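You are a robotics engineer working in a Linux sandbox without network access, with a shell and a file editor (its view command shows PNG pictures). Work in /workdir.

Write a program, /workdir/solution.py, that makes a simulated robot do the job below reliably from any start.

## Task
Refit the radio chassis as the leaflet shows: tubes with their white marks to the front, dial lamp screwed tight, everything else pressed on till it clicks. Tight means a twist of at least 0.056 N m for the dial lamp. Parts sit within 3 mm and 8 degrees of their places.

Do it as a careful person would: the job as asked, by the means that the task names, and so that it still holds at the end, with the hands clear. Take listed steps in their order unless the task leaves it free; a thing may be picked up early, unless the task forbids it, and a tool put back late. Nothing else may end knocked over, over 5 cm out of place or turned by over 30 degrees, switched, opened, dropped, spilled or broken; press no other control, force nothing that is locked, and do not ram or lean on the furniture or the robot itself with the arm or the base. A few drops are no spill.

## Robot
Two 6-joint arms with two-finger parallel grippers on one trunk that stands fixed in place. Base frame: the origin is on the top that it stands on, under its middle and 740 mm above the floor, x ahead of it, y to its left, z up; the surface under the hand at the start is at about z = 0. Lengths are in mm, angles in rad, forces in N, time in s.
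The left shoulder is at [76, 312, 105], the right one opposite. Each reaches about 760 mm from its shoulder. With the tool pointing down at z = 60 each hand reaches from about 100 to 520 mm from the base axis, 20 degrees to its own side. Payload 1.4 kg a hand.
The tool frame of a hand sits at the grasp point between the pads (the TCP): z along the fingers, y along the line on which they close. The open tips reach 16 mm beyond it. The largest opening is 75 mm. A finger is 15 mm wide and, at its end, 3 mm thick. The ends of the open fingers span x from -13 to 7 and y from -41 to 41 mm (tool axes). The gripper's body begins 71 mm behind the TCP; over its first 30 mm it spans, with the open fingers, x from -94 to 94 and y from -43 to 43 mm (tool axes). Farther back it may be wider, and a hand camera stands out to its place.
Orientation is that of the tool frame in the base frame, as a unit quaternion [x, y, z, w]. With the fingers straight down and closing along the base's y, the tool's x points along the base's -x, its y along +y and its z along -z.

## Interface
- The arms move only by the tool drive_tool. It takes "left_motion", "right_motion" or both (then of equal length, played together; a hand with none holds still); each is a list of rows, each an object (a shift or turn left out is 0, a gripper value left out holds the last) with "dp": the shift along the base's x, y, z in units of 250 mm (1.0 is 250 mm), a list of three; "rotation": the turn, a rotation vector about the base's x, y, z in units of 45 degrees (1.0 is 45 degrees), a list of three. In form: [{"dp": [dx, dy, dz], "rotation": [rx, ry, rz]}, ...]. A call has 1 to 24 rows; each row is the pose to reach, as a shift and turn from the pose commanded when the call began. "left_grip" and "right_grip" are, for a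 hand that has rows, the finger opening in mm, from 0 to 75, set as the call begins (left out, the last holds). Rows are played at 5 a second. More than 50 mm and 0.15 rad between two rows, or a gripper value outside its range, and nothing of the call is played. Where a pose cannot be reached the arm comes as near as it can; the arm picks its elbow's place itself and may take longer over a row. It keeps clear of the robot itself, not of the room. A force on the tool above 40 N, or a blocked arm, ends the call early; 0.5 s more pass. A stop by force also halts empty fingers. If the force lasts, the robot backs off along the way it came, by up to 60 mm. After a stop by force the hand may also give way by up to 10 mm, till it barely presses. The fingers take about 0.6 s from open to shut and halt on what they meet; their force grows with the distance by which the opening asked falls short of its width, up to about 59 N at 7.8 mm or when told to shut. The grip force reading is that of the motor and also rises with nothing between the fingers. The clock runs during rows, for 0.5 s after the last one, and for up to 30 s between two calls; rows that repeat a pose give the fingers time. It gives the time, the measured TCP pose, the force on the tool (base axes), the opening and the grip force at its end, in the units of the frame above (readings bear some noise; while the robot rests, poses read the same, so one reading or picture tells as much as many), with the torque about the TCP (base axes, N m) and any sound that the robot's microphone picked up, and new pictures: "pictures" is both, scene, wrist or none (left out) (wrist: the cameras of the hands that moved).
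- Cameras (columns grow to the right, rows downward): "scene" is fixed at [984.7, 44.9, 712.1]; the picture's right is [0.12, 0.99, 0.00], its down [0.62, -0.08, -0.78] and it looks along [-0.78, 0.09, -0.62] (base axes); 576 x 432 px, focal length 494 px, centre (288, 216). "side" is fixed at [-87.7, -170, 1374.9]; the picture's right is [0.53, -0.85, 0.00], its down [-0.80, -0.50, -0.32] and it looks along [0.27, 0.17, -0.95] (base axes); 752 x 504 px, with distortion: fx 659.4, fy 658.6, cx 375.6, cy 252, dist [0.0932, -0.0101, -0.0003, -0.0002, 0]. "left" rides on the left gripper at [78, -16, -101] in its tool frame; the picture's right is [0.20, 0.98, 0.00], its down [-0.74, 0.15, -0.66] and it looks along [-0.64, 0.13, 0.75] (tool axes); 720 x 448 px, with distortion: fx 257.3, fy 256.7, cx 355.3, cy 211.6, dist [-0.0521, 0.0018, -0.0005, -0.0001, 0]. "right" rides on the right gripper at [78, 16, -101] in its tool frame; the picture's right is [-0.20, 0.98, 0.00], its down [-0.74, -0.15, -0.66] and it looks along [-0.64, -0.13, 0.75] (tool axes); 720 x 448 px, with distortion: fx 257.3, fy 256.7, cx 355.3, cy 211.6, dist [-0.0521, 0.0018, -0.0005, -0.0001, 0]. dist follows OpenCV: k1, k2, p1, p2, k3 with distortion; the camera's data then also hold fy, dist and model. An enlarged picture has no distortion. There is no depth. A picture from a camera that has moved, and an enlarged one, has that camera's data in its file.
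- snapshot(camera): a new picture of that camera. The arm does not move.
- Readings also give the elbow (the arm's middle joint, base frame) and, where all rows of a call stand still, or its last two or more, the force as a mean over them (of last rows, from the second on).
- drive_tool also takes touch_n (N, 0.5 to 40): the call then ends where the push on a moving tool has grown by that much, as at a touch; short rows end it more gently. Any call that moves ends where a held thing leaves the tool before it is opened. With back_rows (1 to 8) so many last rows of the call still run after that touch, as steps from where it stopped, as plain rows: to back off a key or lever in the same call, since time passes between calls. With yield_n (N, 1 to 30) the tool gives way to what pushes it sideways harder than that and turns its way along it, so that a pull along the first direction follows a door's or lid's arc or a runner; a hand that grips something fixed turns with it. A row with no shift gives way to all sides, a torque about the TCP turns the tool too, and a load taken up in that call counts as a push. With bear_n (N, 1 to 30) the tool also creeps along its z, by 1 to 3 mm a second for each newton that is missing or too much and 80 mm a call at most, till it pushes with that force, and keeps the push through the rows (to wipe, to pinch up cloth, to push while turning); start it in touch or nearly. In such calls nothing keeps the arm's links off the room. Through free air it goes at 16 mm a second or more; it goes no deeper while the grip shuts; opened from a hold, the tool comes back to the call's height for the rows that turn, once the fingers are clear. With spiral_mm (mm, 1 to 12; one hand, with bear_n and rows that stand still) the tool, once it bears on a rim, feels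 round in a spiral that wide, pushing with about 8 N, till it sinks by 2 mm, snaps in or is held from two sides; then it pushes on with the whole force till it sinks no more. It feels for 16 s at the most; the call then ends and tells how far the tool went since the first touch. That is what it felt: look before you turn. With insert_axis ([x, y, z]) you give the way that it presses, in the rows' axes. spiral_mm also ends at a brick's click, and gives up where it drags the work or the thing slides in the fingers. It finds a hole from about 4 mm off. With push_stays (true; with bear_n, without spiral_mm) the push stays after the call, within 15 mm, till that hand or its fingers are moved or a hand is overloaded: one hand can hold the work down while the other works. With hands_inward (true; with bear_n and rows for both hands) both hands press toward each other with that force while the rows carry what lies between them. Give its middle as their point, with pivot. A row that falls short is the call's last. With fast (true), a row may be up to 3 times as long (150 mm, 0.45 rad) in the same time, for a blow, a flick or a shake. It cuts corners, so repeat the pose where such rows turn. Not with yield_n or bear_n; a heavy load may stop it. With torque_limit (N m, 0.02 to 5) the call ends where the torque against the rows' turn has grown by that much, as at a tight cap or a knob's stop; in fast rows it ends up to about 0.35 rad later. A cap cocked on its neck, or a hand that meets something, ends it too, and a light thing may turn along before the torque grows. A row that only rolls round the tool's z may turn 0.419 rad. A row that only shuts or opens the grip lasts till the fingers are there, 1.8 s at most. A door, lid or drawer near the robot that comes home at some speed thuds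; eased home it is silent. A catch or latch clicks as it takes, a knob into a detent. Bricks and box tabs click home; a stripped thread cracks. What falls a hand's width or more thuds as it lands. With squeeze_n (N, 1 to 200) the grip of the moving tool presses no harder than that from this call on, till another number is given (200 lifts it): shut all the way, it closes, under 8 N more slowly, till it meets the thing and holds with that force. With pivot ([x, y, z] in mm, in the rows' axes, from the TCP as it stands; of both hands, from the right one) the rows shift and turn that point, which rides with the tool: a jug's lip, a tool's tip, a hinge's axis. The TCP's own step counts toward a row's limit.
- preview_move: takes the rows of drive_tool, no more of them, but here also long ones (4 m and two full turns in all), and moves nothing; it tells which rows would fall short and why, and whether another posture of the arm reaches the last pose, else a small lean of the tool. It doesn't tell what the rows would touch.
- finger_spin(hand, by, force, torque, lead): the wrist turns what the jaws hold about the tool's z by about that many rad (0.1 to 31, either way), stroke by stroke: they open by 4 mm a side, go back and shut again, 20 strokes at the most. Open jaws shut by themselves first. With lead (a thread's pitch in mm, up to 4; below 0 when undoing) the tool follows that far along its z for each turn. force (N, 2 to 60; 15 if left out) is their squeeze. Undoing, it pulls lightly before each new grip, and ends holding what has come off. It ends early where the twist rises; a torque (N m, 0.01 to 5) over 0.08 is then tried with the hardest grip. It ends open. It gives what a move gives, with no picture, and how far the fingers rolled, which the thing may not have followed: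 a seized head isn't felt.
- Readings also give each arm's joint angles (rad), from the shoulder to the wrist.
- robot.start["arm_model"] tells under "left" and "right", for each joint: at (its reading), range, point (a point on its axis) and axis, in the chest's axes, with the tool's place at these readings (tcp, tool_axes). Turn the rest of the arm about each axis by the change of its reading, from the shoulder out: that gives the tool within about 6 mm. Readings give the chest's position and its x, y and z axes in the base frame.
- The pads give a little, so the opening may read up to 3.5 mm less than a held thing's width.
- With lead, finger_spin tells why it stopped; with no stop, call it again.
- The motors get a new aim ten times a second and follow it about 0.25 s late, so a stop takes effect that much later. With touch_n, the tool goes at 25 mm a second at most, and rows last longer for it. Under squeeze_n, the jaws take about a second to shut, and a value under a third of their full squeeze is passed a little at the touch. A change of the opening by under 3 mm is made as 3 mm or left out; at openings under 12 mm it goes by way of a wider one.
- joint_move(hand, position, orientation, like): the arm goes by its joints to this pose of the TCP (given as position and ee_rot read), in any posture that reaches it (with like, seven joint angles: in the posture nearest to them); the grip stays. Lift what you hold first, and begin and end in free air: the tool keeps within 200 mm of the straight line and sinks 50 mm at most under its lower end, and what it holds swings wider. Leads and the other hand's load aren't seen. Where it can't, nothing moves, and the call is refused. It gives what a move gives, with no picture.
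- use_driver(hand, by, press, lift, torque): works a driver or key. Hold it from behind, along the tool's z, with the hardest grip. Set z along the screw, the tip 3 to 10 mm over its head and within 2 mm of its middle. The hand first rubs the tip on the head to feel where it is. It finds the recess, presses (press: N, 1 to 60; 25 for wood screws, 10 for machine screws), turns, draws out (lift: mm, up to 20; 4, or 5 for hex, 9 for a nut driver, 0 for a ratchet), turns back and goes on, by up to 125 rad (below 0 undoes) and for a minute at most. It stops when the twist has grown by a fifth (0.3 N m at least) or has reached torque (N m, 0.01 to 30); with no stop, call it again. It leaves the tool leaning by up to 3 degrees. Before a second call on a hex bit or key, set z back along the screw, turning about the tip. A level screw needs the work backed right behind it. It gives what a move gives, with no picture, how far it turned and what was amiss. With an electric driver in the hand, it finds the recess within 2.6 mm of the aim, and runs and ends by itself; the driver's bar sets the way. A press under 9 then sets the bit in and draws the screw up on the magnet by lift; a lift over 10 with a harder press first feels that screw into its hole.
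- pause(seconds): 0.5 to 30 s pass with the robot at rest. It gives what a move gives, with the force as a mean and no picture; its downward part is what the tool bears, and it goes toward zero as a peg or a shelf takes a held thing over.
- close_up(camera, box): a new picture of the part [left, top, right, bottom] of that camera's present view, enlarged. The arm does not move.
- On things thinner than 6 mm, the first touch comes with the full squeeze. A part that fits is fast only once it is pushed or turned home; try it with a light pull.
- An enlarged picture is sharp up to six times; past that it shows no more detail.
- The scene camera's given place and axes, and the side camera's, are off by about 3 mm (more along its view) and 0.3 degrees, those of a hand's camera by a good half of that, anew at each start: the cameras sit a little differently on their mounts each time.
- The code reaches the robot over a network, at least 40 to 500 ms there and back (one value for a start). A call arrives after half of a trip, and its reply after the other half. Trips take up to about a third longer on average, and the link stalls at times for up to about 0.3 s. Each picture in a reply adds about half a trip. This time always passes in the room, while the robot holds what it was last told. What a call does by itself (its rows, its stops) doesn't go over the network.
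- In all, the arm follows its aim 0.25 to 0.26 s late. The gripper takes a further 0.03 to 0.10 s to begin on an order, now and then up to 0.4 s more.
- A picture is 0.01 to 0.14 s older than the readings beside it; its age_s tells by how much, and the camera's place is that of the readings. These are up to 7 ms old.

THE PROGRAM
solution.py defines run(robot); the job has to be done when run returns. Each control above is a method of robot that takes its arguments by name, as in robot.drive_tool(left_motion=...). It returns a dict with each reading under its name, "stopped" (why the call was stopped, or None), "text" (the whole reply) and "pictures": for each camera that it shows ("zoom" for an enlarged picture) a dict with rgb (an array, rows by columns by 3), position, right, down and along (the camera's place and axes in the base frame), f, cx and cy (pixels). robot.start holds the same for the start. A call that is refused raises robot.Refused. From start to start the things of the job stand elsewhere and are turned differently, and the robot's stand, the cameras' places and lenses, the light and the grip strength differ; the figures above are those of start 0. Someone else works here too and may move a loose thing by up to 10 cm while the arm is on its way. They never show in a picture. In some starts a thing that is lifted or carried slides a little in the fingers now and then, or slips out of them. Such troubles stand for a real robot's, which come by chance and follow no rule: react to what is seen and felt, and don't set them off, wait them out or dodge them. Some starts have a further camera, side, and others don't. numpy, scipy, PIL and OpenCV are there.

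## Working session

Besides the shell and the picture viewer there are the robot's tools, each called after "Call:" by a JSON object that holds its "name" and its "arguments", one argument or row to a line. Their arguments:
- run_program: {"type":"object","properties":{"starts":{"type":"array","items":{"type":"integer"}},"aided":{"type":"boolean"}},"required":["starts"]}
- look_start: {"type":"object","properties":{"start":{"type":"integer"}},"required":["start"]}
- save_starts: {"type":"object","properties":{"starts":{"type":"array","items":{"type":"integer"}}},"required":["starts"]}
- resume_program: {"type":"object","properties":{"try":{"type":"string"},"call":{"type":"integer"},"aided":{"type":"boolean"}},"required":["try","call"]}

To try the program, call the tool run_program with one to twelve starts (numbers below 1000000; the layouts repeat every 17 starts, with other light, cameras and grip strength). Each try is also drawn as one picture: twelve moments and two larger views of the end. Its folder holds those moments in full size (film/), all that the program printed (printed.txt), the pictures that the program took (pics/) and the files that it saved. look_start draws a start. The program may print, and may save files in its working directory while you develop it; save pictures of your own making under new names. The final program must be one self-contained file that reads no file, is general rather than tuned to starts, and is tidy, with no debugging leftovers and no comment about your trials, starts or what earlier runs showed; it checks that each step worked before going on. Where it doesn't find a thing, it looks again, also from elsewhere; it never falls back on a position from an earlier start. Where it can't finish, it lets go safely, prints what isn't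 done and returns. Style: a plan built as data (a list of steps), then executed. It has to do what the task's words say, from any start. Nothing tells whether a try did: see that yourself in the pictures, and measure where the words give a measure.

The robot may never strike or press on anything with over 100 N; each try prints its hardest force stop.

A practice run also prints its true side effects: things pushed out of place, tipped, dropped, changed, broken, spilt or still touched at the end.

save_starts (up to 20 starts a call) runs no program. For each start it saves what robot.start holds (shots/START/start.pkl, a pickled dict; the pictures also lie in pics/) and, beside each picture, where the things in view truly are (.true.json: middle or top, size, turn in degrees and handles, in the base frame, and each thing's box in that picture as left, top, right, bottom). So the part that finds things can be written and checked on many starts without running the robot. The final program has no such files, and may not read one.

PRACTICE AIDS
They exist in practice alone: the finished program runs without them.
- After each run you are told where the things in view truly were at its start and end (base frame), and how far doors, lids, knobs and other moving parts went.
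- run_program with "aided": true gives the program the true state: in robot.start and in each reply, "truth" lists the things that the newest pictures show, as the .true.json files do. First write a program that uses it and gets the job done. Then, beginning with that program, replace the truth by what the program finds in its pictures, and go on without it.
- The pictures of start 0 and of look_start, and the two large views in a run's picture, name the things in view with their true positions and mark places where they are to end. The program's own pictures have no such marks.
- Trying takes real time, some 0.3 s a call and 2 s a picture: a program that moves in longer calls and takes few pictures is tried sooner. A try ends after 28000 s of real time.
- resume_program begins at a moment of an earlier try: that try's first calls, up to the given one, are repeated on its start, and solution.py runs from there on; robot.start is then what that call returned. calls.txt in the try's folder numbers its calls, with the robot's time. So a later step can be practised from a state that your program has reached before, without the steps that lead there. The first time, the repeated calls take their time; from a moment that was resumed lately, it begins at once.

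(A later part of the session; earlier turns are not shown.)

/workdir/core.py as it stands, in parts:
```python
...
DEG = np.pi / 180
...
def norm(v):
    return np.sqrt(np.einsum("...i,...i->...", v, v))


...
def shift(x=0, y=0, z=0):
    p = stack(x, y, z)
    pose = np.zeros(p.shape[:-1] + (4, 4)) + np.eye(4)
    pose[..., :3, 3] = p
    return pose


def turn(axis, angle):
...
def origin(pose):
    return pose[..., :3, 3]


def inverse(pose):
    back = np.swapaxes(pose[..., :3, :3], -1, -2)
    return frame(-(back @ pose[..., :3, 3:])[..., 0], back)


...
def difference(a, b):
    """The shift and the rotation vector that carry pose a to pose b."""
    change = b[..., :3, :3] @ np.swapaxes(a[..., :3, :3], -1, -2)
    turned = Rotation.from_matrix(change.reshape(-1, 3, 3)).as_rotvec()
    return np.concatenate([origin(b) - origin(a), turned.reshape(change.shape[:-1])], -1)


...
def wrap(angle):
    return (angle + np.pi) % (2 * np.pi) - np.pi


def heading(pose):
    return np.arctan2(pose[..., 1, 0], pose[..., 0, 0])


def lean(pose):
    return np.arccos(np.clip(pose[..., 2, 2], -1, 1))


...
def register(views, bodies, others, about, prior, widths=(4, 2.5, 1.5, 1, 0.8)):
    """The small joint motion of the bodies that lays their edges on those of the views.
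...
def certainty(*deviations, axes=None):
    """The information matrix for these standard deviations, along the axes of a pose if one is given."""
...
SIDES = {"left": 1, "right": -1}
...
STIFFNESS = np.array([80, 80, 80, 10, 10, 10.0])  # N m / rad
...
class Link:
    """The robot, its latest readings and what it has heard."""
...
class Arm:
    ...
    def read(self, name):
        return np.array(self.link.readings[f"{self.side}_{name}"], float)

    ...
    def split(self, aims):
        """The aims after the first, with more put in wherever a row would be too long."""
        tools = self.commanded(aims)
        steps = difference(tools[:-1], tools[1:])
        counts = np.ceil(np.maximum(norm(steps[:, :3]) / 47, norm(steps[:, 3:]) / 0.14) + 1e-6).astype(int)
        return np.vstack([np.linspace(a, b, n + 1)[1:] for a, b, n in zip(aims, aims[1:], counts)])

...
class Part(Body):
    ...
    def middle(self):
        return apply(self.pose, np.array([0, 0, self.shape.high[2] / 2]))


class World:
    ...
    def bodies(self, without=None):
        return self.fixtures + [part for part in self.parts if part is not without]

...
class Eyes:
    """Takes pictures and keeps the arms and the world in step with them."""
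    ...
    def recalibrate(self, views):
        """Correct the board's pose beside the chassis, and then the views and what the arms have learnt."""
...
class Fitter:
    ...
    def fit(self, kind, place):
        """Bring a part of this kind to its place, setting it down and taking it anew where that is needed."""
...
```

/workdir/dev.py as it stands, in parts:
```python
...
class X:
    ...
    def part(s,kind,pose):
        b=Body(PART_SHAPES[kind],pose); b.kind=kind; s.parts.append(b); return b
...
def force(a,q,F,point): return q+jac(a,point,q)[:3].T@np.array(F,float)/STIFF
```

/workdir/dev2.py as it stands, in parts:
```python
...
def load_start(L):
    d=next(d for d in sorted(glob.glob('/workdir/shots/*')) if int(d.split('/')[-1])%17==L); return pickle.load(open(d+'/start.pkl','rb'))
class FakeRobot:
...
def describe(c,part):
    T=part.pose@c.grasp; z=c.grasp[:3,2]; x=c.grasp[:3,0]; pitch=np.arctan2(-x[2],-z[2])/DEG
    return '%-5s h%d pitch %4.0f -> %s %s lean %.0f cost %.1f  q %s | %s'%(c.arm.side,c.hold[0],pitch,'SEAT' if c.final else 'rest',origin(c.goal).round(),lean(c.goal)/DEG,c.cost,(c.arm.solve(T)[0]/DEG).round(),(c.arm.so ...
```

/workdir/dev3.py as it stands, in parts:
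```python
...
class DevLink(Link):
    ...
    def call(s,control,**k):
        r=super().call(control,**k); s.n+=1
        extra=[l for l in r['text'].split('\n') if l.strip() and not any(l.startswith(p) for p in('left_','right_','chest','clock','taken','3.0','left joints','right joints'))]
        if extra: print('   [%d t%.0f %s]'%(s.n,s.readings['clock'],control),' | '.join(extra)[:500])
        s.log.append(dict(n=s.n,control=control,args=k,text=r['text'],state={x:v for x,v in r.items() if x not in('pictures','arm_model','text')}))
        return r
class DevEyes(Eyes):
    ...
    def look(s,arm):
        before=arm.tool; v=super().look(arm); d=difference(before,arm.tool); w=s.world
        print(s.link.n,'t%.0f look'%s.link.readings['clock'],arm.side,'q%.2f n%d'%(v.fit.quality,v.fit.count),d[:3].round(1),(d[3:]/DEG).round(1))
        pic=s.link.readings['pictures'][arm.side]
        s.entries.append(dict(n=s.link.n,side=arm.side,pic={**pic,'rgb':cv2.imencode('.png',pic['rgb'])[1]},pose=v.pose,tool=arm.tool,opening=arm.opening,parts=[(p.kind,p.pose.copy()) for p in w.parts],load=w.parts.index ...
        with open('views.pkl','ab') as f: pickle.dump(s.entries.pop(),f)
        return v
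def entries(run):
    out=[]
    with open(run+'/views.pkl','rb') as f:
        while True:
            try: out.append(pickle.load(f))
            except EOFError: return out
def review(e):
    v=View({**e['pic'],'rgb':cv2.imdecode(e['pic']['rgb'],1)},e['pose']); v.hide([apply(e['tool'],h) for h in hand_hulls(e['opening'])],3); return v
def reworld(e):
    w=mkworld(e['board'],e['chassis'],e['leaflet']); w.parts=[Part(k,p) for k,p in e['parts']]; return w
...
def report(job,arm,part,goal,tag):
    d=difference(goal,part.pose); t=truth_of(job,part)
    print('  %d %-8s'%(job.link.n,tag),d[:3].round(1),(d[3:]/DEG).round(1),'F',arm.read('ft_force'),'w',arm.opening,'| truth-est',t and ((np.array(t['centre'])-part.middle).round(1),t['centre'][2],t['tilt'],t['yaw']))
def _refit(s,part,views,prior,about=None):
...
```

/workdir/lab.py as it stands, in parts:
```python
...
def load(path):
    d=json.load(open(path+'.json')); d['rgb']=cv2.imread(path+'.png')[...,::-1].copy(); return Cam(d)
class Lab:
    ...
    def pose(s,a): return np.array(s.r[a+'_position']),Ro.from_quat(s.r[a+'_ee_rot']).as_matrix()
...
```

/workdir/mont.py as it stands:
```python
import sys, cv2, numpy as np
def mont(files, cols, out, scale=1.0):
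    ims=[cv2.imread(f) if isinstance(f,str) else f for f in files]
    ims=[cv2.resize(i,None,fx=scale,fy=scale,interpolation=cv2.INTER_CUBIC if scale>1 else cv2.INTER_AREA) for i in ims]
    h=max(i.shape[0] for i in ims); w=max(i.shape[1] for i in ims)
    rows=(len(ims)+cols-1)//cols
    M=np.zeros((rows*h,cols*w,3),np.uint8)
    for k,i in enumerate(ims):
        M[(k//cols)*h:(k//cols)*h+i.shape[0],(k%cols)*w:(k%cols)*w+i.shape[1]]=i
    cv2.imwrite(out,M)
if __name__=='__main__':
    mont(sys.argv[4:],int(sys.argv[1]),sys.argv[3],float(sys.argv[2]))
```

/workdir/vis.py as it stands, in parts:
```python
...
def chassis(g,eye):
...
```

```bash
            fits = [register([view], [body], self.world.radio, about, loose, WIDE) for body in (chassis, board)]
            if min(fit.quality for fit in fits) > 0.45:
                weight = np.linalg.inv(sum(np.linalg.inv(fit.information + loose) for fit in fits))
                information += weight
                pull += weight @ difference(*[fit.move @ board.pose for fit in fits])
        board.pose = flattened(motion(np.linalg.solve(information, pull), about) @ board.pose)
        for view in views:
            self.place(view, view.pose, loose)

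    def refit(self, part, views, prior, about=None):
        """Correct a part's pose if the views show it there; tell whether they do."""
        about = part.middle if about is None else about
        fit = register(views, [part], self.world.bodies(part), about, prior, CLOSE)
        if fit.quality > POOR_FIT:
            part.pose = fit.move @ part.pose
        return fit.quality > POOR_FIT or fit.count < 12

    def check(self, arm, part, prior=None):
        """Look at a part from where the arm is and correct its pose."""
        tilt = 0.004 if lean(part.pose) < 5 * DEG else 0.02
        if not self.refit(part, [self.look(arm)], certainty(2.5, 2.5, 0.7, tilt, tilt, 0.005) if prior is None else prior):
            part.inspected = False
            raise Setback(f"the {part.spec.name} is not where it was")

    def check_load(self, arm):
        """Look at the held part and correct the grasp; tell whether it has slid in the fingers."""
        view, part, tool = self.look(arm), arm.load, arm.tool
        if arm.empty:
            raise Setback(f"the {part.spec.name} has left the fingers")
        before, others = part.pose, self.world.bodies(part)
        x, z, pitch = grid(spread(-15, 15, 2.5), spread(-20, 20, 2.5), spread(-0.6, 0.6, 0.07))
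        poses = tool @ shift(x, 0, z) @ turn("y", pitch) @ inverse(arm.grasp)
        totals, counts = edge_scores(view, part.shape, poses, 2, 2)
        fits, prior = [], certainty(1.5, 0.5, 1.5, 0.004, 0.03, 0.004, axes=tool)
        for pose in (before, poses[(totals / (counts + 10)).argmax()]):
            fit = register([view], [Body(part.shape, pose)], others, origin(tool), prior, CLOSE)
            fits.append((fit.quality * fit.count / (fit.count + 10), fit.move @ pose))
        part.pose = fits[1][1] if fits[1][0] > fits[0][0] + 0.1 else fits[0][1]
        change = difference(before, part.pose)
        slid = norm(change[:3]) > 3 or norm(change[3:]) > 3 * DEG
        part.views = [view] + [old.moved(view.pose) for old in part.views[:1] if not slid]
        if not slid:
            part.pose = before
            self.refit(part, part.views, certainty(0.7, 0.5, 0.7, 0.004, 0.012, 0.004, axes=tool), origin(tool))
        arm.grasp = inverse(part.pose) @ tool
        return slid
EOF
cat > src/75_scout.py <<'EOF'
# ---------------------------------------------------------------- moving about and finding things

CEILING = Body(Shape().block((0, -900, 0), (900, 900, 125)), np.eye(4))  # no loose part stands higher
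BEHIND_BOARD = Shape().block((145, -900, 0), (600, 900, 270), slope=LEAFLET_SLOPE)  # where the leaflet may be
SURVEY = {"left": [(0, 100, 49), (0, -20, 49), (20, 330, 30), (-20, 300, 30), (-190, 150, 0), (170, 200, 0)],
          "right": [(0, -100, 49), (0, -150, 30), (0, -320, 9), (-170, -300, 0), (170, -330, 0), (-190, -80, 0),
                    (170, -60, 0)]}  # points of the board's frame


class Arms(list):
    """Both arms: one works while the other is parked."""

    def __init__(self, link, world):
        super().__init__(Arm(link, side) for side in SIDES)
        self.world = world

    def swing(self, arm, q, opening, unseen):
        bodies = [*self.world.bodies(arm.load), *unseen]
        arm.follow(plan_path(arm, bodies, q, opening or arm.opening), FAST, grip=opening)

    def park(self, unseen=(), but=None):
        for arm in self:
            if arm is not but and not arm.parked:
                self.swing(arm, arm.rest, None, unseen)

    def travel(self, arm, q, opening=None, unseen=()):
        self.park(unseen, arm)
        self.swing(arm, q, opening, unseen)


class Scout:
    """Finds the things on the table and keeps track of the loose parts."""

    def __init__(self, arms, eyes, world):
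        self.arms, self.eyes, self.world = arms, eyes, world

    def view_of(self, target, distance, way=(0, 0, -1), earlier=(), unseen=(), arms=None):
        """A list with a new view of the target; it is empty if no arm can get one."""
        options = [(*plan_viewpoint(arm, self.world.bodies(), unseen, target, distance, way, earlier), arm)
                   for arm in arms or self.arms]
        _, q, arm = min(options, key=lambda option: option[0])
        if q is None:
            return []
        self.arms.travel(arm, q, 75, unseen)
        return [self.eyes.look(arm)]

    def find_radio(self):
        """Locate the board and the chassis from afar; return the view that shows them best."""
        def located(camera):
            view = self.eyes.picture(camera)
            return locate_radio(view, self.world), view, self.world.board.pose, self.world.chassis.pose

        self.arms.park([CEILING])
        found = [located(camera) for camera in self.eyes.link.robot.start["pictures"] if camera not in SIDES]
        for arm in self.arms:
            if max(quality for quality, *_ in found) < POOR_FIT:
                self.arms.travel(arm, arm.rest * (-0.3, 1, 1, 1, 1, 1), unseen=[CEILING])
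                found.append(located(arm.side))
        _, view, self.world.board.pose, self.world.chassis.pose = max(found, key=lambda result: result[0])
        return view

    def survey(self):
        """Find the radio, the leaflet and the parts."""
        world, views = self.world, []
        overview = self.find_radio()
        unseen = [CEILING, Body(BEHIND_BOARD, world.board.pose)]
        for arm in self.arms:
            arm.model.forget()
            for count, target in enumerate(np.array(SURVEY[arm.side], float), 1):
                views += self.view_of(apply(world.board.pose, target), 290, earlier=views, unseen=unseen, arms=[arm])
                if count in (2, len(SURVEY[arm.side])):
                    self.eyes.recalibrate(views)
            if len(arm.model.fixes) < 3:
                raise Setback("the radio was not found")
        world.leaflet.pose = locate([overview, *views], [world.leaflet.shape], world.board.pose @ shift(210),
                                    (110, 330, 0.4), 10)
        settle([overview, *views], world.leaflet, world.radio)
        self.seek(views, KINDS, origin(world.board.pose))

    def seek(self, views, kinds, near):
        """Look around, beginning near this point, until no part of these kinds is missing."""
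        tried = []
        for _ in range(20):
            search = Search(self.world, views)
            kinds = [kind for kind in kinds if search.find(kind, self.world.missing(kind))]
            if not kinds:
                return
            tried.append(search.worth_a_look(kinds, near, tried))
            views = views + self.view_of(tried[-1], 260, earlier=views, unseen=[CEILING])

    def inspect(self, part):
        """Look at a loose part from close by, and at whether its neighbours are still where they were."""
        if lean(part.pose) > 60 * DEG:
            bearings = heading(part.pose @ turn("y", -90 * DEG)) + np.array([0, 180]) * DEG
        elif part.spec.mark:
            bearings = heading(part.pose) + np.array([-20, 20]) * DEG
        else:
            bearings = np.array([-50, 50]) * DEG
        views = []
        for bearing in bearings + (0, 90, -90, 180)[part.inspections % 4] * DEG:
            way = np.cos(bearing), np.sin(bearing), -1 if part.spec.mark else -1.5
            views += self.view_of(part.middle, 210, way, views)
        part.inspections += 1
        search = Search(self.world, views)
        lost = [other for other in self.world.loose() if other is not part and not search.confirms(other)]
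        if not search.again(part):
            lost.append(part)
        elif part.spec.mark and lean(part.pose) < 20 * DEG:
            angle, sureness = read_mark(views, part, self.world.bodies(part))
            if sureness > 0.12:
                part.pose, part.keyed = part.pose @ turn("z", angle), True
            part.inspected = part.keyed
        else:
            part.inspected = True
        if lost:
            self.world.parts[:] = [other for other in self.world.parts if other not in lost]
            self.seek(views, {other.kind for other in lost}, lost[-1].middle)
EOF
cat > src/80_job.py <<'EOF'
# ---------------------------------------------------------------- handling the parts

KEY_IN_THE_WAY, ON_THE_RIM = 6.5, 11  # a tube's heights above its seat
WIGGLES = np.array([5, -5, 10, -10, 15, -15]) * DEG
LAMP_TORQUE, LAMP_THREAD = 0.08, 1.8


class Fitter:
    """Carries the parts to the chassis and makes them fast."""

    def __init__(self, robot):
        self.link, self.world = Link(robot), World()
        self.arms, self.eyes = Arms(self.link, self.world), Eyes(self.link, self.world)
        self.scout = Scout(self.arms, self.eyes, self.world)
        self.carry = None

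    def survey(self):
        self.scout.survey()

    def fit(self, kind, place):
        """Bring a part of this kind to its place, setting it down and taking it anew where that is needed."""
        for _ in range(5):
            if not self.carry:
                self.pick(kind, self.world.seat(kind, place))
            if self.deliver():
                return
        raise Setback("no grasp fits its place")

    def pick(self, kind, seat):
        for _ in range(8):
            if not self.world.loose(kind):
                self.scout.seek([], [kind], origin(seat))
            if not self.world.loose(kind):
                break
            carry, part = min(((self.plan(part, seat), part) for part in self.world.loose(kind)),
                              key=lambda option: option[0].cost)
            if not part.inspected:
                self.scout.inspect(part)
            elif np.isfinite(carry.cost):
                return self.take(part, carry)
            else:
                raise Setback("no grasp")
        raise Setback(f"no {KINDS[kind].name} was found to take")

    def plan(self, part, seat):
        """A tube that has fallen over goes back to its rack first, where its mark can be read."""
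        if part.spec.mark and not part.keyed and lean(part.pose) > 20 * DEG:
            seat = self.world.upright_rests(part)[0]
        return plan_carry(self.arms, self.world, part, seat)

    def roomy_opening(self, arm, part, tool, width):
        """The opening at which the fingers have the most room between the part and its neighbours."""
        q, bodies = arm.solve(tool)[0][None], self.world.bodies(part)
        return max(width + 2 * np.array([FINGER_GAP, 7, 10]),
                   key=lambda opening: min(arm.clearance(q, bodies, opening)[0] + 1.5, (opening - width) / 2))

    def reach(self, part, carry):
        """Bring the open fingers around the part."""
        arm, above = carry.arm, shift(z=lift_of(part, part.pose))
        opening = self.roomy_opening(arm, part, part.pose @ carry.grasp, carry.hold[2])
        self.arms.travel(arm, arm.solve(above @ part.pose @ carry.grasp)[0], opening)
        self.eyes.check(arm, part)
        arm.line(shift(z=-10) @ above @ part.pose @ carry.grasp, part.pose @ carry.grasp)
        self.close_in(part, carry, 2.5)

    def close_in(self, part, carry, tolerance):
        arm = carry.arm
        for _ in range(3):
            self.eyes.check(arm, part)
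            if norm(origin(arm.tool) - origin(part.pose @ carry.grasp)) < tolerance:
                break
            arm.line(part.pose @ carry.grasp, pace=SLOW)

    def take(self, part, carry):
        arm, (height, _, width) = carry.arm, carry.hold
        for other in self.world.parts:
            other.inspected, other.inspections = False, 0
        self.world.failed_tools.append((arm, part.pose @ carry.grasp))
        self.reach(part, carry)
        arm.grip(0, rows=2)
        if not -6 < arm.opening - width < 4:
            raise Setback(f"the fingers did not close on the {part.spec.name}")
        self.eyes.check(arm, part)
        held = apply(part.pose, np.array([0, 0, height]))
        across, axis = arm.tool[:3, 1], part.pose[:3, 2]
        square = motion(np.r_[0, 0, 0, np.cross(across, axis) * (across @ axis)], held)
        arm.load, arm.grasp, part.views, self.carry = part, inverse(square @ part.pose) @ arm.tool, [], carry
        arm.rise(lift_of(part, part.pose))
        self.world.failed_tools.pop()

    def deliver(self):
        """Bring the held part to the carry's goal and let go; tell whether that was its place on the chassis."""
        arm, part = self.carry.arm, self.carry.arm.load
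        for _ in range(3):
            carry = self.carry = replan_carry(self.world, self.carry)
            self.arms.travel(arm, arm.solve(shift(z=lift_of(part, carry.goal)) @ carry.goal @ arm.grasp)[0])
            if not self.eyes.check_load(arm):
                break
        self.carry = carry._replace(goal=None, final=False)
        self.world.failed_tools.append((arm, carry.goal @ arm.grasp))
        put = self.press_on if carry.final and part.kind != "lamp" else self.set_down
        if not any(put(arm, carry.goal) for _ in range(3)):
            raise Setback(f"the {part.spec.name} did not go home")
        self.world.failed_tools.pop()
        arm.relax()
        arm.load, self.carry = None, None
        part.pose = carry.goal if carry.final else shift(*origin(part.pose)[:2] - origin(carry.goal)[:2]) @ carry.goal
        arm.grip(self.roomy_opening(arm, part, arm.tool, carry.hold[2]), rows=2)
        arm.rise(lift_of(part, part.pose))
        if carry.final:
            self.eyes.check(arm, part, certainty(0.5, 0.5, 3, 0.004, 0.004, 0.004))
            part.fitted = part.kind == "lamp" or origin(part.pose)[2] < part.spec.seat + 3
        return part.fitted

    def hover(self, arm, goal, height):
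        """Hold the part just over this height, lined up so that it sinks onto its place."""
        for _ in range(3):
            arm.line(shift(z=height + 5 - origin(goal)[2]) @ goal @ arm.grasp)
            if not self.eyes.check_load(arm):
                break
        path = jacobian(arm.q, arm.tip)[1]
        drift = path / path[2] * (height - origin(arm.load.pose)[2])
        arm.align(arm.tip, origin(goal) - drift, 0.6)

    def set_down(self, arm, goal):
        """Lower the held part until it rests; tell whether it has got there."""
        x, y, z = origin(goal)
        rim = max(z, self.world.floor(np.array([x]), y)[0])
        self.hover(arm, goal, rim + (3 if rim < z + 1 else 0))
        arm.sink(arm.tip, rim - 2)
        arm.press(goal @ arm.grasp, (0, 0, -2))
        self.eyes.check_load(arm)
        return origin(arm.load.pose)[2] < z + 5.5

    def press_on(self, arm, goal):
        """Press the held part on, harder and harder; tell whether it has clicked home."""
        def gap():
            return origin(part.pose)[2] - origin(goal)[2]

        def push(force):
            arm.press(shift(z=max(gap() - 4, 0)) @ goal @ turn("z", twist) @ arm.grasp, (0, 0, -force))

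        part, twist, self.link.sounds = arm.load, 0, ""
        for gate in part.spec.gates:
            if origin(part.pose)[2] > gate - 3 or gate == part.spec.gates[-1]:
                self.hover(arm, goal, gate)
        arm.sink(arm.tip, part.spec.gates[-1] - 4)
        for force in PUSHES:
            if "snap" in self.link.sounds:
                break
            push(force)
            if part.keyed and force == PUSHES[1]:
                if gap() > ON_THE_RIM:
                    break
                for twist in WIGGLES[:(gap() > KEY_IN_THE_WAY) * len(WIGGLES)]:
                    push(force)
                    if gap() < KEY_IN_THE_WAY:
                        break
        arm.relax()
        self.eyes.check_load(arm)
        return "snap" in self.link.sounds and gap() < 3

    def tighten(self, kind):
        """Screw the lamp down until the twist rises twice in a row."""
        part = next(part for part in self.world.parts if part.kind == kind)
        carry = plan_twist(self.arms, self.world, part)
        arm, stops = carry.arm, 0
        self.reach(part, carry)
        for _ in range(10):
            self.close_in(part, carry, 1.5)
            reply = self.link.call("finger_spin", hand=arm.side, by=3.5, force=15, torque=LAMP_TORQUE, lead=LAMP_THREAD)
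            arm.resync()
            arm.grip(carry.hold[2] + 20)
            stops = stops + 1 if "twist" in str(reply["stopped"]) and (not stops or reply["fingers rolled"] < 0.4) else 0
            if stops == 2:
                break
            arm.line(part.pose @ carry.grasp)
        arm.rise(lift_of(part, part.pose))
        self.eyes.check(arm, part, certainty(0.5, 0.5, 3, 0.004, 0.004, 0.004))
        if stops < 2 or origin(part.pose)[2] > part.spec.seat + 2:
            raise Setback("the lamp did not get tight")

    def recover(self):
        """Lift the working hand clear, with its part if it still has one."""
        for arm in self.arms:
            if arm.load and arm.empty:
                self.world.parts.remove(arm.load)
                self.lost_at, arm.load, self.carry = arm.load.middle, None, None
            if not arm.parked:
                if arm.load:
                    arm.relax()
                else:
                    arm.grip(min(arm.opening + 14, 75), rows=2)
                if origin(arm.tool)[2] < 170:
                    arm.rise(40)

    def finish(self):
        """Put down what is still held and take both hands away."""
        if self.carry:
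            self.carry = self.carry._replace(goal=None, final=False)
            self.deliver()
        self.arms.park()
EOF
cat > src/90_plan.py <<'EOF'
# ---------------------------------------------------------------- the plan

Step = namedtuple("Step", "text action arguments")


def fitting(verb, kind, places):
    return [Step(f"{verb} {KINDS[kind].name} {number} of {len(places)}", Fitter.fit, (kind, place))
            for number, place in enumerate(places, 1)]


PLAN = [
    Step("find the radio and its parts", Fitter.survey, ()),
    Step("put the dial lamp into its holder", Fitter.fit, ("lamp", LAMP_HOLDER)),
    Step("screw the dial lamp tight", Fitter.tighten, ("lamp",)),
    *fitting("plug in", "black", SOCKETS["black"]),
    *fitting("plug in", "small", SOCKETS["small"]),
    *fitting("plug in", "large", SOCKETS["large"]),
    *fitting("press on", "cover", COILS),
    *fitting("press on", "shield", SOCKETS["small"]),
    *fitting("press on", "knob", SHAFTS),
]
LAST_STEP = Step("put down what is held and take the hands clear", Fitter.finish, ())
ATTEMPTS = 6


def succeeds(fitter, step):
    for attempt in range(ATTEMPTS):
        try:
            if fitter.upset:
                fitter.upset = False
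                fitter.recover()
            step.action(fitter, *step.arguments)
            return True
        except Setback as setback:
            fitter.upset = True
            print(f"Setback in '{step.text}': {setback}.")
    return False


def run(robot):
    fitter, steps = Fitter(robot), list(PLAN)
    while steps and succeeds(fitter, steps[0]):
        steps.pop(0)
    if not succeeds(fitter, LAST_STEP):
        steps.append(LAST_STEP)
    for step in steps:
        print(f"Not done: {step.text}.")
    if not steps:
        print("The radio is refitted.")
EOF
python3 - <<'EOF'
def sub(f,a,b):
    s=open(f).read(); assert s.count(a)==1,(f,a,s.count(a)); open(f,'w').write(s.replace(a,b)) 
sub('src/80_job.py',"        self.carry = None\n\n    def survey","        self.carry, self.upset, self.lost_at = None, False, None\n\n    def survey")
sub('src/80_job.py',"self.scout.seek([], [kind], origin(seat))","self.scout.seek([], [kind], origin(seat) if self.lost_at is None else self.lost_at)")
sub('src/80_job.py',"            if not self.world.loose(kind):\n                self.scout.seek","            if not self.world.loose(kind) or self.lost_at is not None:\n                self.scout.seek")
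sub('src/80_job.py',"else self.lost_at)\n","else self.lost_at)\n                self.lost_at = None\n")
sub('src/65_plan.py','''        costs += 3 * (other is arm) * (norm(tools[:, :3] - tool[:3]) < (20, 20, 20)).all(-1) * (
            norm(difference(tool, tools)[:, 3:]) < 25 * DEG)
''','''        miss = difference(tool, tools)
        costs += 3 * (other is arm) * (norm(miss[:, :3]) < 30) * (norm(miss[:, 3:]) < 25 * DEG)
''')
sub('src/65_plan.py',"PARKED = np.array([0.95, -0.45, 0.1, -0.25, 0, 0])  # of the left arm\n","")
sub('src/65_plan.py',"PARKED[1:5]","arm.rest[1:5]")
sub('src/60_world.py',"        self.poor_grasps = []  # arms and grasps with which it could not be brought home\n","")
sub('src/60_world.py',"        self.inspected = False  # seen from close by since it last moved\n","        self.inspected, self.inspections = False, 0  # whether and how often it has just been seen from close by\n")
sub('src/60_world.py',"        self.parts = []\n","        self.radio, self.parts = [self.board, self.chassis], []\n        self.failed_tools = []  # arms and poses of their tools that have not worked\n")
sub('src/40_arm.py',"""        self.terms, self.fixes = self.USUAL.copy(), []
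        self.covariance = np.diag(self.SPREAD ** 2)
""","""        self.forget()

    def forget(self):
        self.terms, self.covariance, self.fixes = self.USUAL.copy(), np.diag(self.SPREAD ** 2), []
""")
sub('src/50_motion.py',"        self.aim = self.q\n        foot","        self.aim, self.rest = self.q, np.array([0.95 * SIDES[side], -0.45, 0.1, -0.25, 0, 0])\n        foot")
sub('src/50_motion.py',"""    @property
    def strain(self):""","""    @property
    def empty(self):
        return self.opening < 8

    @property
    def parked(self):
        return np.abs(self.q - self.rest).max() < 0.1

    @property
    def strain(self):""")
sub('src/50_motion.py',"""    def line(self, tool, pace=BRISK, **options):
        return self.follow([self.joints(blend(self.tool, tool, np.linspace(0, 1, 20)))], pace, **options)

    def rise(self, height, pace=BRISK):
        self.line(shift(z=height) @ self.tool, pace)
""","""    def line(self, *tools, pace=BRISK):
        shares = np.linspace(0, 1, 20)
        self.follow([self.joints(blend(a, b, shares)) for a, b in zip((self.tool, *tools), tools)], pace)

    def rise(self, height):
        self.line(shift(z=height) @ self.tool)

    def resync(self):
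        \"\"\"Make the commanded pose known again after a control that moves the arm by itself.\"\"\"
        aim = self.leading(self.q, 0)
        pose = self.commanded(aim)
        self.link.call("joint_move", hand=self.side, position=origin(pose).tolist(),
                       orientation=Rotation.from_matrix(pose[:3, :3]).as_quat().tolist(),
                       like=self.read("joint angles").tolist())
        self.aim = aim
""")
sub('src/30_vision.py',"        self.cast = np.zeros(3)  # what the camera adds to every tone\n","        self.cast = np.zeros(3)  # what the camera adds to every tone\n        self.posture = None  # the arm that took it, its joint angles and their strain\n")
sub('src/70_sight.py',"""        view.placed = fit.quality > 0.45 and fit.count > 40
        if view.placed:
""","""        if fit.quality > 0.45 and fit.count > 40:
""")
open('src/62_search.py','a').write('''
    def again(self, part):
        """Find a known part anew close to where it was; tell whether it is there."""
        self.world.parts.remove(part)
        cells = np.flatnonzero(norm(self.cells[:, :2] - part.middle[:2]) < 13)
        (kept, same), (score, other) = self.judge(part.kind, part.pose), self.around(part.kind, cells)
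        self.world.parts.append(part)
        if kept + 0.05 > score:
            score, part.pose = kept, same.pose
        else:
            part.pose, part.keyed = other.pose, False
        return score > GOOD_FIT + 0.07

    def confirms(self, part):
        """False if the views show a part's place well and the part is not in it."""
        views = [view for view in self.views if norm(origin(view.pose) - part.middle) < 380]
        fit = register(views, [part], self.world.bodies(part) + self.world.robot, part.middle,
                       self.world.freedom(part, 3), (3, 2, 1.5, 1))
        return fit.quality > 0.35 or fit.count < 30

    def worth_a_look(self, kinds, near, tried):
        """A point where a missing part's colour shows, or else one that the views have not shown well."""
        lack = (self.floor[:, 2] < PLATE + 2) / (1 + (2 * self.weights.sum(0)) ** 2)
        lack = ndimage.gaussian_filter(lack.reshape(len(TABLE_X), -1), 45 / CELL, mode="constant").ravel()
        appeal = 0.6 * lack / (1 + norm(self.cells[:, :2] - near[:2]) / 200)
        appeal += np.max([self.votes(KINDS[kind].colour, PART_SHAPES[kind].high[0]) for kind in kinds], 0)
        for point in tried:
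            appeal *= 1 - 0.75 * np.exp(-(norm(self.cells - point) / 70) ** 2)
        return self.cells[appeal.argmax()]
''')
EOF
python3 build.py && cat > t20.py <<'EOF'
from dev2 import *
import sys
for L in map(int,sys.argv[2:]):
    w=truth_world(layout_truth(L),int(sys.argv[1])); link=Link(FakeRobot(load_start(L))); arms=[Arm(link,s) for s in SIDES]
    o='L%-2d'%L; t00=time.time()
    for p in w.parts: p.keyed=bool(p.spec.mark)
    for kind,at in STEPS:
        seat=w.seat(kind,at); t0=time.time()
        c,p=min([(plan_carry(arms,w,p,seat),p) for p in w.loose(kind)],key=lambda o:o[0].cost)
        o+=' %s %.1f'%(kind[:2],c.cost)
        for i in range(5):
            if np.isinf(c.cost): break
            if '-v' in os.environ.get('V',''): print('%-6s'%kind,'%.1fs'%(time.time()-t0),describe(c,p))
            p.pose=c.goal; o+=c.arm.side[0]
            if c.final: break
            c=plan_carry(arms,w,p,seat)
        p.pose=seat; p.fitted=True
        if kind=='lamp': c=plan_twist(arms,w,p); o+=' tw %.1f%s'%(c.cost,c.arm.side[0])
    print(o,'t%.0f'%(time.time()-t00),flush=True)
EOF
sed -i 's/^import pickle,glob,time,json/import pickle,glob,time,json,os/' dev2.py; export OMP_NUM_THREADS=1; (python3 t20.py 1 0 1 2 3 4 5 6 7 8 > a.txt 2>&1 & python3 t20.py 1 9 10 11 12 13 14 15 16 > b.txt 2>&1; wait); cat a.txt b.txt
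```

```text
L0  la inf tw 0.2l bl 0.1l bl 0.1l sm 0.1l sm 0.1l la 0.1l co 9.3rr co inf sh 2.4r sh 5.6rl kn 2.7r kn 1.9r kn 9.4rr t10
L1  la 0.6l tw 0.3l bl 0.1l bl 0.1l sm 0.1l sm 0.1l la 0.1l co 2.9l co 7.6ll sh 2.8r sh 6.3rl kn 1.9l kn 2.2r kn 1.5r t6
L2  la 0.6l tw 0.3l bl 0.1l bl 0.1l sm 0.1l sm 0.1l la 0.1l co 3.0r co 5.8rr sh 2.6r sh 6.1rl kn 1.9l kn 2.6r kn 1.8r t2
L3  la 0.6l tw 0.3l bl 0.1l bl 0.1l sm 0.1l sm 0.1l la 0.1l co 8.6rr co 8.7rr sh 9.4rr sh inf kn 2.0l kn 2.2r kn 1.5r t8
L4  la 0.6l tw 0.2l bl 0.1l bl 0.1l sm 0.1l sm 0.1l la 0.1l co 6.4rl co 8.9rr sh 4.1r sh 9.8rr kn 1.3l kn 1.3l kn 1.4r t9
L5  la 0.6l tw 0.6l bl 0.1l bl 0.5l sm 0.5l sm 0.2l la 0.1l co 5.9rr co 4.4r sh 5.8rr sh 8.0rr kn 0.9r kn 1.4r kn 1.4r t5
L6  la 0.6l tw 0.5l bl 0.1l bl 0.5l sm 0.5l sm 0.1l la 0.1l co 7.2rl co inf sh 4.6r sh 7.3r kn 2.6r kn 1.9r kn 1.4r t3
L7  la 0.6l tw 0.7l bl 0.1l bl 0.6l sm 0.5l sm 0.2l la 0.1l co 3.5r co 5.8rr sh 5.2rr sh 4.4r kn 1.6r kn 1.4r kn 1.4r t2
L8  la 0.6l tw 2.5l bl 0.1l bl 2.3r sm 2.6l sm 0.9l la 0.5l co 8.5rr co 9.6rr sh 2.4r sh 5.2r kn 1.2r kn 1.3r kn 1.3r t6
L9  la 0.6l tw 0.4l bl 0.1l bl 0.2l sm 0.1l sm 0.1l la 0.1l co 6.9rr co 8.1rr sh 2.6r sh 7.3rl kn 1.1r kn 1.9r kn 1.4r t8
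L10 la inf tw 0.3l bl 0.1l bl 0.1l sm 0.1l sm 0.2l la 0.1l co 5.6rl co 7.7rl sh 7.5rr sh 9.8rr kn 1.3l kn 2.6r kn 1.9r t11
L11 la 13.0ll tw 0.4l bl 0.1l bl 0.5l sm 0.1l sm 0.1l la 0.1l co 3.2r co 5.3rr sh 5.3rl sh 6.4rl kn 1.9l kn 1.9r kn 1.4r t4
L12 la 0.6l tw 0.2l bl 0.1l bl 0.1l sm 0.1l sm 0.1l la 0.1l co 4.9ll co 7.4rl sh 5.4l sh 8.6rr kn 1.4l kn 1.3l kn 1.9r t6
L13 la 0.6l tw 0.7l bl 0.1l bl 0.6l sm 0.5l sm 0.2l la 0.1l co 6.0rr co inf sh 6.7rr sh 9.1rr kn 1.9r kn 1.4r kn 1.5r t11
L14 la 0.6l tw 0.3l bl 0.1l bl 0.1l sm 0.1l sm 0.2l la 0.1l co 5.5rl co 5.8rl sh 5.2rl sh 5.5r kn 1.2l kn 1.3l kn 1.9r t2
L15 la 0.6l tw 0.2l bl 0.1l bl 0.1l sm 0.1l sm 0.2l la 0.5l co 5.5rl co 3.6r sh 6.1ll sh 10.7rrl kn 1.3l kn 1.3l kn 1.9l t7
L16 la 0.6l tw 0.7l bl 0.1l bl 0.7l sm 0.5l sm 0.2l la 0.1l co 2.9l co 9.6rr sh 5.5rr sh 7.6rr kn 1.9r kn 1.4r kn 1.6r t8
```

```bash
cd /workdir && cat > dev4.py <<'EOF'
"logging wrapper around the real program"
from dev3 import entries,review,reworld,draw,crop,mont,start_no,describe,kind_of,truth_world,layout_truth,load_start,FakeRobot,flat_pose,mkworld
from core import *
import core,sys,os,time,pickle,traceback
cv2.setNumThreads(1)
np.set_printoptions(precision=1,suppress=True,linewidth=200)
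G=type('G',(),{})(); G.n=0; G.log=[]; G.truth={}; G.f=None; G.t0=time.time(); G.on=False
def patch(cls,name):
    def deco(f):
        old=getattr(cls,name); setattr(cls,name,lambda *a,**k: f(old,*a,**k)); return f
    return deco
def dd(a,b):
    d=difference(a,b); return '%s %s'%(d[:3].round(1),(d[3:]/DEG).round(1))
def tr(part):
    T=[t for t in G.f.link.readings.get('truth',[]) if part.kind in t['name']]
    if not T: return 'T-'
    t=min(T,key=lambda t:norm(np.array(t['centre'])-part.middle))
    c=[x for x in G.f.link.readings['truth'] if 'chassis' in x['name']]
    if c: G.chassis=np.array(c[0]['centre'][:2])
    off=np.r_[getattr(G,'chassis',origin(G.f.world.chassis.pose)[:2])-origin(G.f.world.chassis.pose)[:2],0]
    return 'T%s z%.0f tilt %s yaw %s'%((np.array(t['centre'])-off-part.middle).round(),t['centre'][2],t['tilt'],t['yaw']+90)
def P(*a): print('%4d %4.0f'%(G.n,G.f.link.readings['clock'] if G.f else 0),*a)
def ps(p): return '%s@%s lean %.0f'%(p.kind,p.middle.round(),lean(p.pose)/DEG)
def install():
    @patch(Fitter,'__init__')
    def _(old,s,robot): old(s,robot); G.f=s
    @patch(Link,'call')
    def _(old,s,control,**k):
        r=old(s,control,**k); G.n+=1
        extra=[l for l in r['text'].split('\n') if l.strip() and not any(l.startswith(p) for p in('left_','right_','chest','clock','taken','3.0','left joints','right joints'))]
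        if extra: P('   [%s]'%control,' | '.join(extra)[:400])
        G.log.append(dict(n=G.n,control=control,args=k,state={x:v for x,v in r.items() if x not in('pictures','arm_model','text')}))
        return r
    @patch(Eyes,'place')
    def _(old,s,*a): G.fit=old(s,*a); return G.fit
    @patch(Eyes,'look')
    def _(old,s,arm):
        before=arm.tool; v=old(s,arm); w=s.world; v.n=G.n
        c=register([v],[w.chassis],[*w.bodies(),arm.robot],origin(v.pose),certainty(.3,.3,.3,.001,.001,.001),(1,.8))
        P('  look',arm.side[0],'q%.2f n%d ch q%.2f n%d'%(G.fit.quality,G.fit.count,c.quality,c.count),dd(before,arm.tool))
        pic=s.link.readings['pictures'][arm.side]
        e=dict(n=G.n,side=arm.side,pic={**pic,'rgb':cv2.imencode('.png',pic['rgb'])[1]},pose=v.pose,tool=arm.tool,opening=arm.opening,parts=[(p.kind,p.pose.copy()) for p in w.parts],fitted=[p.fitted for p in w.parts],load=w.parts.index(arm.load) if arm.load else None,q=arm.q,aim=arm.aim,chassis=w.chassis.pose,board=w.board.pose,leaflet=w.leaflet.pose,truth=s.link.readings.get('truth'),quality=G.fit.quality)
        with open('views.pkl','ab') as f: pickle.dump(e,f)
        return v
    oldreg=core.register
    def reg(*a,**k): G.last=oldreg(*a,**k); return G.last
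    core.register=reg
    @patch(Eyes,'refit')
    def _(old,s,part,*a):
        b=part.pose.copy(); r=old(s,part,*a); P('      fit',part.kind,'q%.2f n%d'%(G.last.quality,G.last.count),dd(b,part.pose),tr(part)); return r
    @patch(Eyes,'check_load')
    def _(old,s,arm):
        g=arm.grasp; r=old(s,arm)
        if r: P('      SLID',dd(inverse(g),inverse(arm.grasp)),tr(arm.load))
        return r
    @patch(Eyes,'recalibrate')
    def _(old,s,views):
        b=s.world.board.pose; old(s,views); P('recal',dd(b,s.world.board.pose),'chassis in board',dd(np.eye(4),inverse(s.world.board.pose)@s.world.chassis.pose))
    @patch(Search,'find')
    def _(old,s,kind,count):
        n=len(s.world.parts); r=old(s,kind,count)
        for p in s.world.parts[n:]: P('  found',ps(p),tr(p))
        if r: P('  MISSING',kind,r)
        return r
    @patch(Search,'judge')
    def _(old,s,*a): r=old(s,*a); G.scores.append(round(float(r[0]),2)); return r
    G.scores=[]
    @patch(Search,'again')
    def _(old,s,part):
        b=part.pose; G.scores=[]; r=old(s,part); P('  again',r,G.scores,ps(part),'turned %.0f'%(np.arccos(min(1,b[:3,2]@part.pose[:3,2]))/DEG),tr(part)); return r
    @patch(Search,'confirms')
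    def _(old,s,part):
        r=old(s,part)
        if not r or (G.last.count>=30 and G.last.quality<.5): P('  confirms',r,'q%.2f n%d'%(G.last.quality,G.last.count),ps(part),tr(part))
        return r
    oldmark=core.read_mark
    def mark(v,p,b): a,s=oldmark(v,p,b); P('  mark %.1f sure %.2f'%(wrap(heading(p.pose)+a)/DEG,s),tr(p)); return a,s
    core.read_mark=mark
    @patch(Fitter,'plan')
    def _(old,s,part,seat):
        t=time.process_time(); c=old(s,part,seat); P('  plan',ps(part),'insp' if part.inspected else '',describe(c,part),'%.1fs'%(time.process_time()-t)); return c
    for name in('fit','tighten','survey','recover','finish','take','deliver','drag'):
        if hasattr(Fitter,name):
            def w(old,s,*a,name=name): P(name.upper(),*[x for x in a if isinstance(x,(str,tuple)) and not isinstance(x,Carry)],'real %.0f cpu %.0f'%(time.time()-G.t0,time.process_time())); return old(s,*a)
            patch(Fitter,name)(w)
    @patch(Fitter,'hover')
    def _(old,s,arm,goal,h): G.goal=goal; old(s,arm,goal,h); P('    hover',h,dd(goal,arm.load.pose),tr(arm.load))
    @patch(Arm,'press')
    def _(old,s,tool,force):
        r=old(s,tool,force); P('    press',force[2],dd(G.goal,s.load.pose),'F',s.read('ft_force'),'w',s.opening,tr(s.load)); return r
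    @patch(Arm,'grip')
    def _(old,s,o,*a,**k):
        r=old(s,o,*a,**k); P('    grip',round(o),'->',s.opening); return r
def logged(f=None):
    def run(robot):
        out=sys.stdout; sys.stdout=open('log.txt','w',buffering=1); install()
        try: (f or core.run)(robot)
        except Exception: traceback.print_exc(file=sys.stdout)
        finally:
            pickle.dump(G.log,open('log.pkl','wb')); print('real %.0f cpu %.0f'%(time.time()-G.t0,time.process_time())); sys.stdout=out
            L=open('log.txt').read().split('\n'); print(sum('Setback in' in l for l in L),'setbacks |',L[-3][:150],'|',L[-2])
    return run
EOF
cat > solution.py <<'EOF'
import sys,os; os.environ['OMP_NUM_THREADS']=os.environ['OPENBLAS_NUM_THREADS']='1'; sys.path.insert(0,'/workdir')
from dev4 import *
run=logged()
EOF
python3 -c "import solution" && python3 -m pyflakes core.py 2>/dev/null | head; cat > t42.py <<'EOF'
from dev4 import *
import sys
for S in (0,2,5,7):
  for dx,dy,dyaw in((0,0,0),(5,-5,1),(-4,3,-1)):
    E=entries('runs/012_start%d'%S); w=reworld(E[-1]); w.parts=[]; link=Link(FakeRobot(load_start(S))); arms={s:Arm(link,s) for s in SIDES}
    V=[]
    for e in E:
        v=review(e); v.posture=arms[e['side']],e['q'],STIFFNESS*(e['q']-e['aim']); V.append(v)
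    T=w.board.pose; w.board.pose=T@shift(dx,dy)@turn('z',dyaw*DEG); eyes=Eyes(link,w); o=''
    for n in (2,6,13):
        t=time.time(); eyes.recalibrate(V[:n]); o+=' | %s t%.1f'%(dd(T,w.board.pose),time.time()-t)
    print(S,o)
EOF
python3 t42.py
```

```text
0  | [ 1.9 -1.   0. ] [ 0.   0.  -0.1] t0.2 | [ 1.8 -1.2  0. ] [ 0.   0.  -0.1] t0.4 | [ 1.9 -1.2  0. ] [ 0.   0.  -0.1] t0.7
0  | [ 2. -1.  0.] [ 0.  0. -0.] t0.2 | [ 1.8 -1.2  0. ] [ 0.   0.  -0.1] t0.5 | [ 1.9 -1.2  0. ] [ 0.   0.  -0.1] t0.7
0  | [ 1.9 -1.   0. ] [ 0.   0.  -0.1] t0.2 | [ 1.8 -1.2  0. ] [ 0.   0.  -0.1] t0.4 | [ 1.9 -1.2  0. ] [ 0.   0.  -0.1] t0.7
2  | [0.3 0.3 0. ] [0. 0. 0.] t0.2 | [-0.1 -0.4  0. ] [ 0.  0. -0.] t0.4 | [ 0.1 -0.2  0. ] [0. 0. 0.] t0.7
2  | [0.5 0.3 0. ] [0.  0.  0.1] t0.2 | [-0.1 -0.4  0. ] [ 0.  0. -0.] t0.4 | [ 0.1 -0.2  0. ] [0. 0. 0.] t0.7
2  | [0.3 0.3 0. ] [0. 0. 0.] t0.1 | [-0.1 -0.4  0. ] [ 0.  0. -0.] t0.4 | [ 0.1 -0.2  0. ] [0. 0. 0.] t0.7
5  | [-0.  -1.6  0. ] [ 0.   0.  -0.1] t0.1 | [-0.1 -0.1  0. ] [ 0.   0.  -0.1] t0.5 | [-0.  -0.2  0. ] [ 0.  0. -0.] t0.7
5  | [ 0.2 -1.1  0. ] [0. 0. 0.] t0.1 | [-0.1 -0.1  0. ] [ 0.   0.  -0.1] t0.4 | [-0.  -0.2  0. ] [ 0.   0.  -0.1] t0.7
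5  | [-0.1 -1.7  0. ] [ 0.   0.  -0.1] t0.1 | [-0.1 -0.1  0. ] [ 0.   0.  -0.1] t0.4 | [-0.  -0.2  0. ] [ 0.   0.  -0.1] t0.8
7  | [-0.1  0.4  0. ] [ 0.   0.  -0.1] t0.2 | [-0.2  0.7  0. ] [ 0.   0.  -0.1] t0.5 | [-0.1  0.7  0. ] [ 0.   0.  -0.1] t0.7
7  | [-0.1  0.3  0. ] [ 0.   0.  -0.1] t0.1 | [-0.2  0.7  0. ] [ 0.   0.  -0.1] t0.4 | [-0.1  0.7  0. ] [ 0.   0.  -0.1] t0.7
7  | [-0.2  0.4  0. ] [ 0.   0.  -0.1] t0.1 | [-0.2  0.7  0. ] [ 0.   0.  -0.1] t0.4 | [-0.1  0.7  0. ] [ 0.   0.  -0.1] t0.7
```

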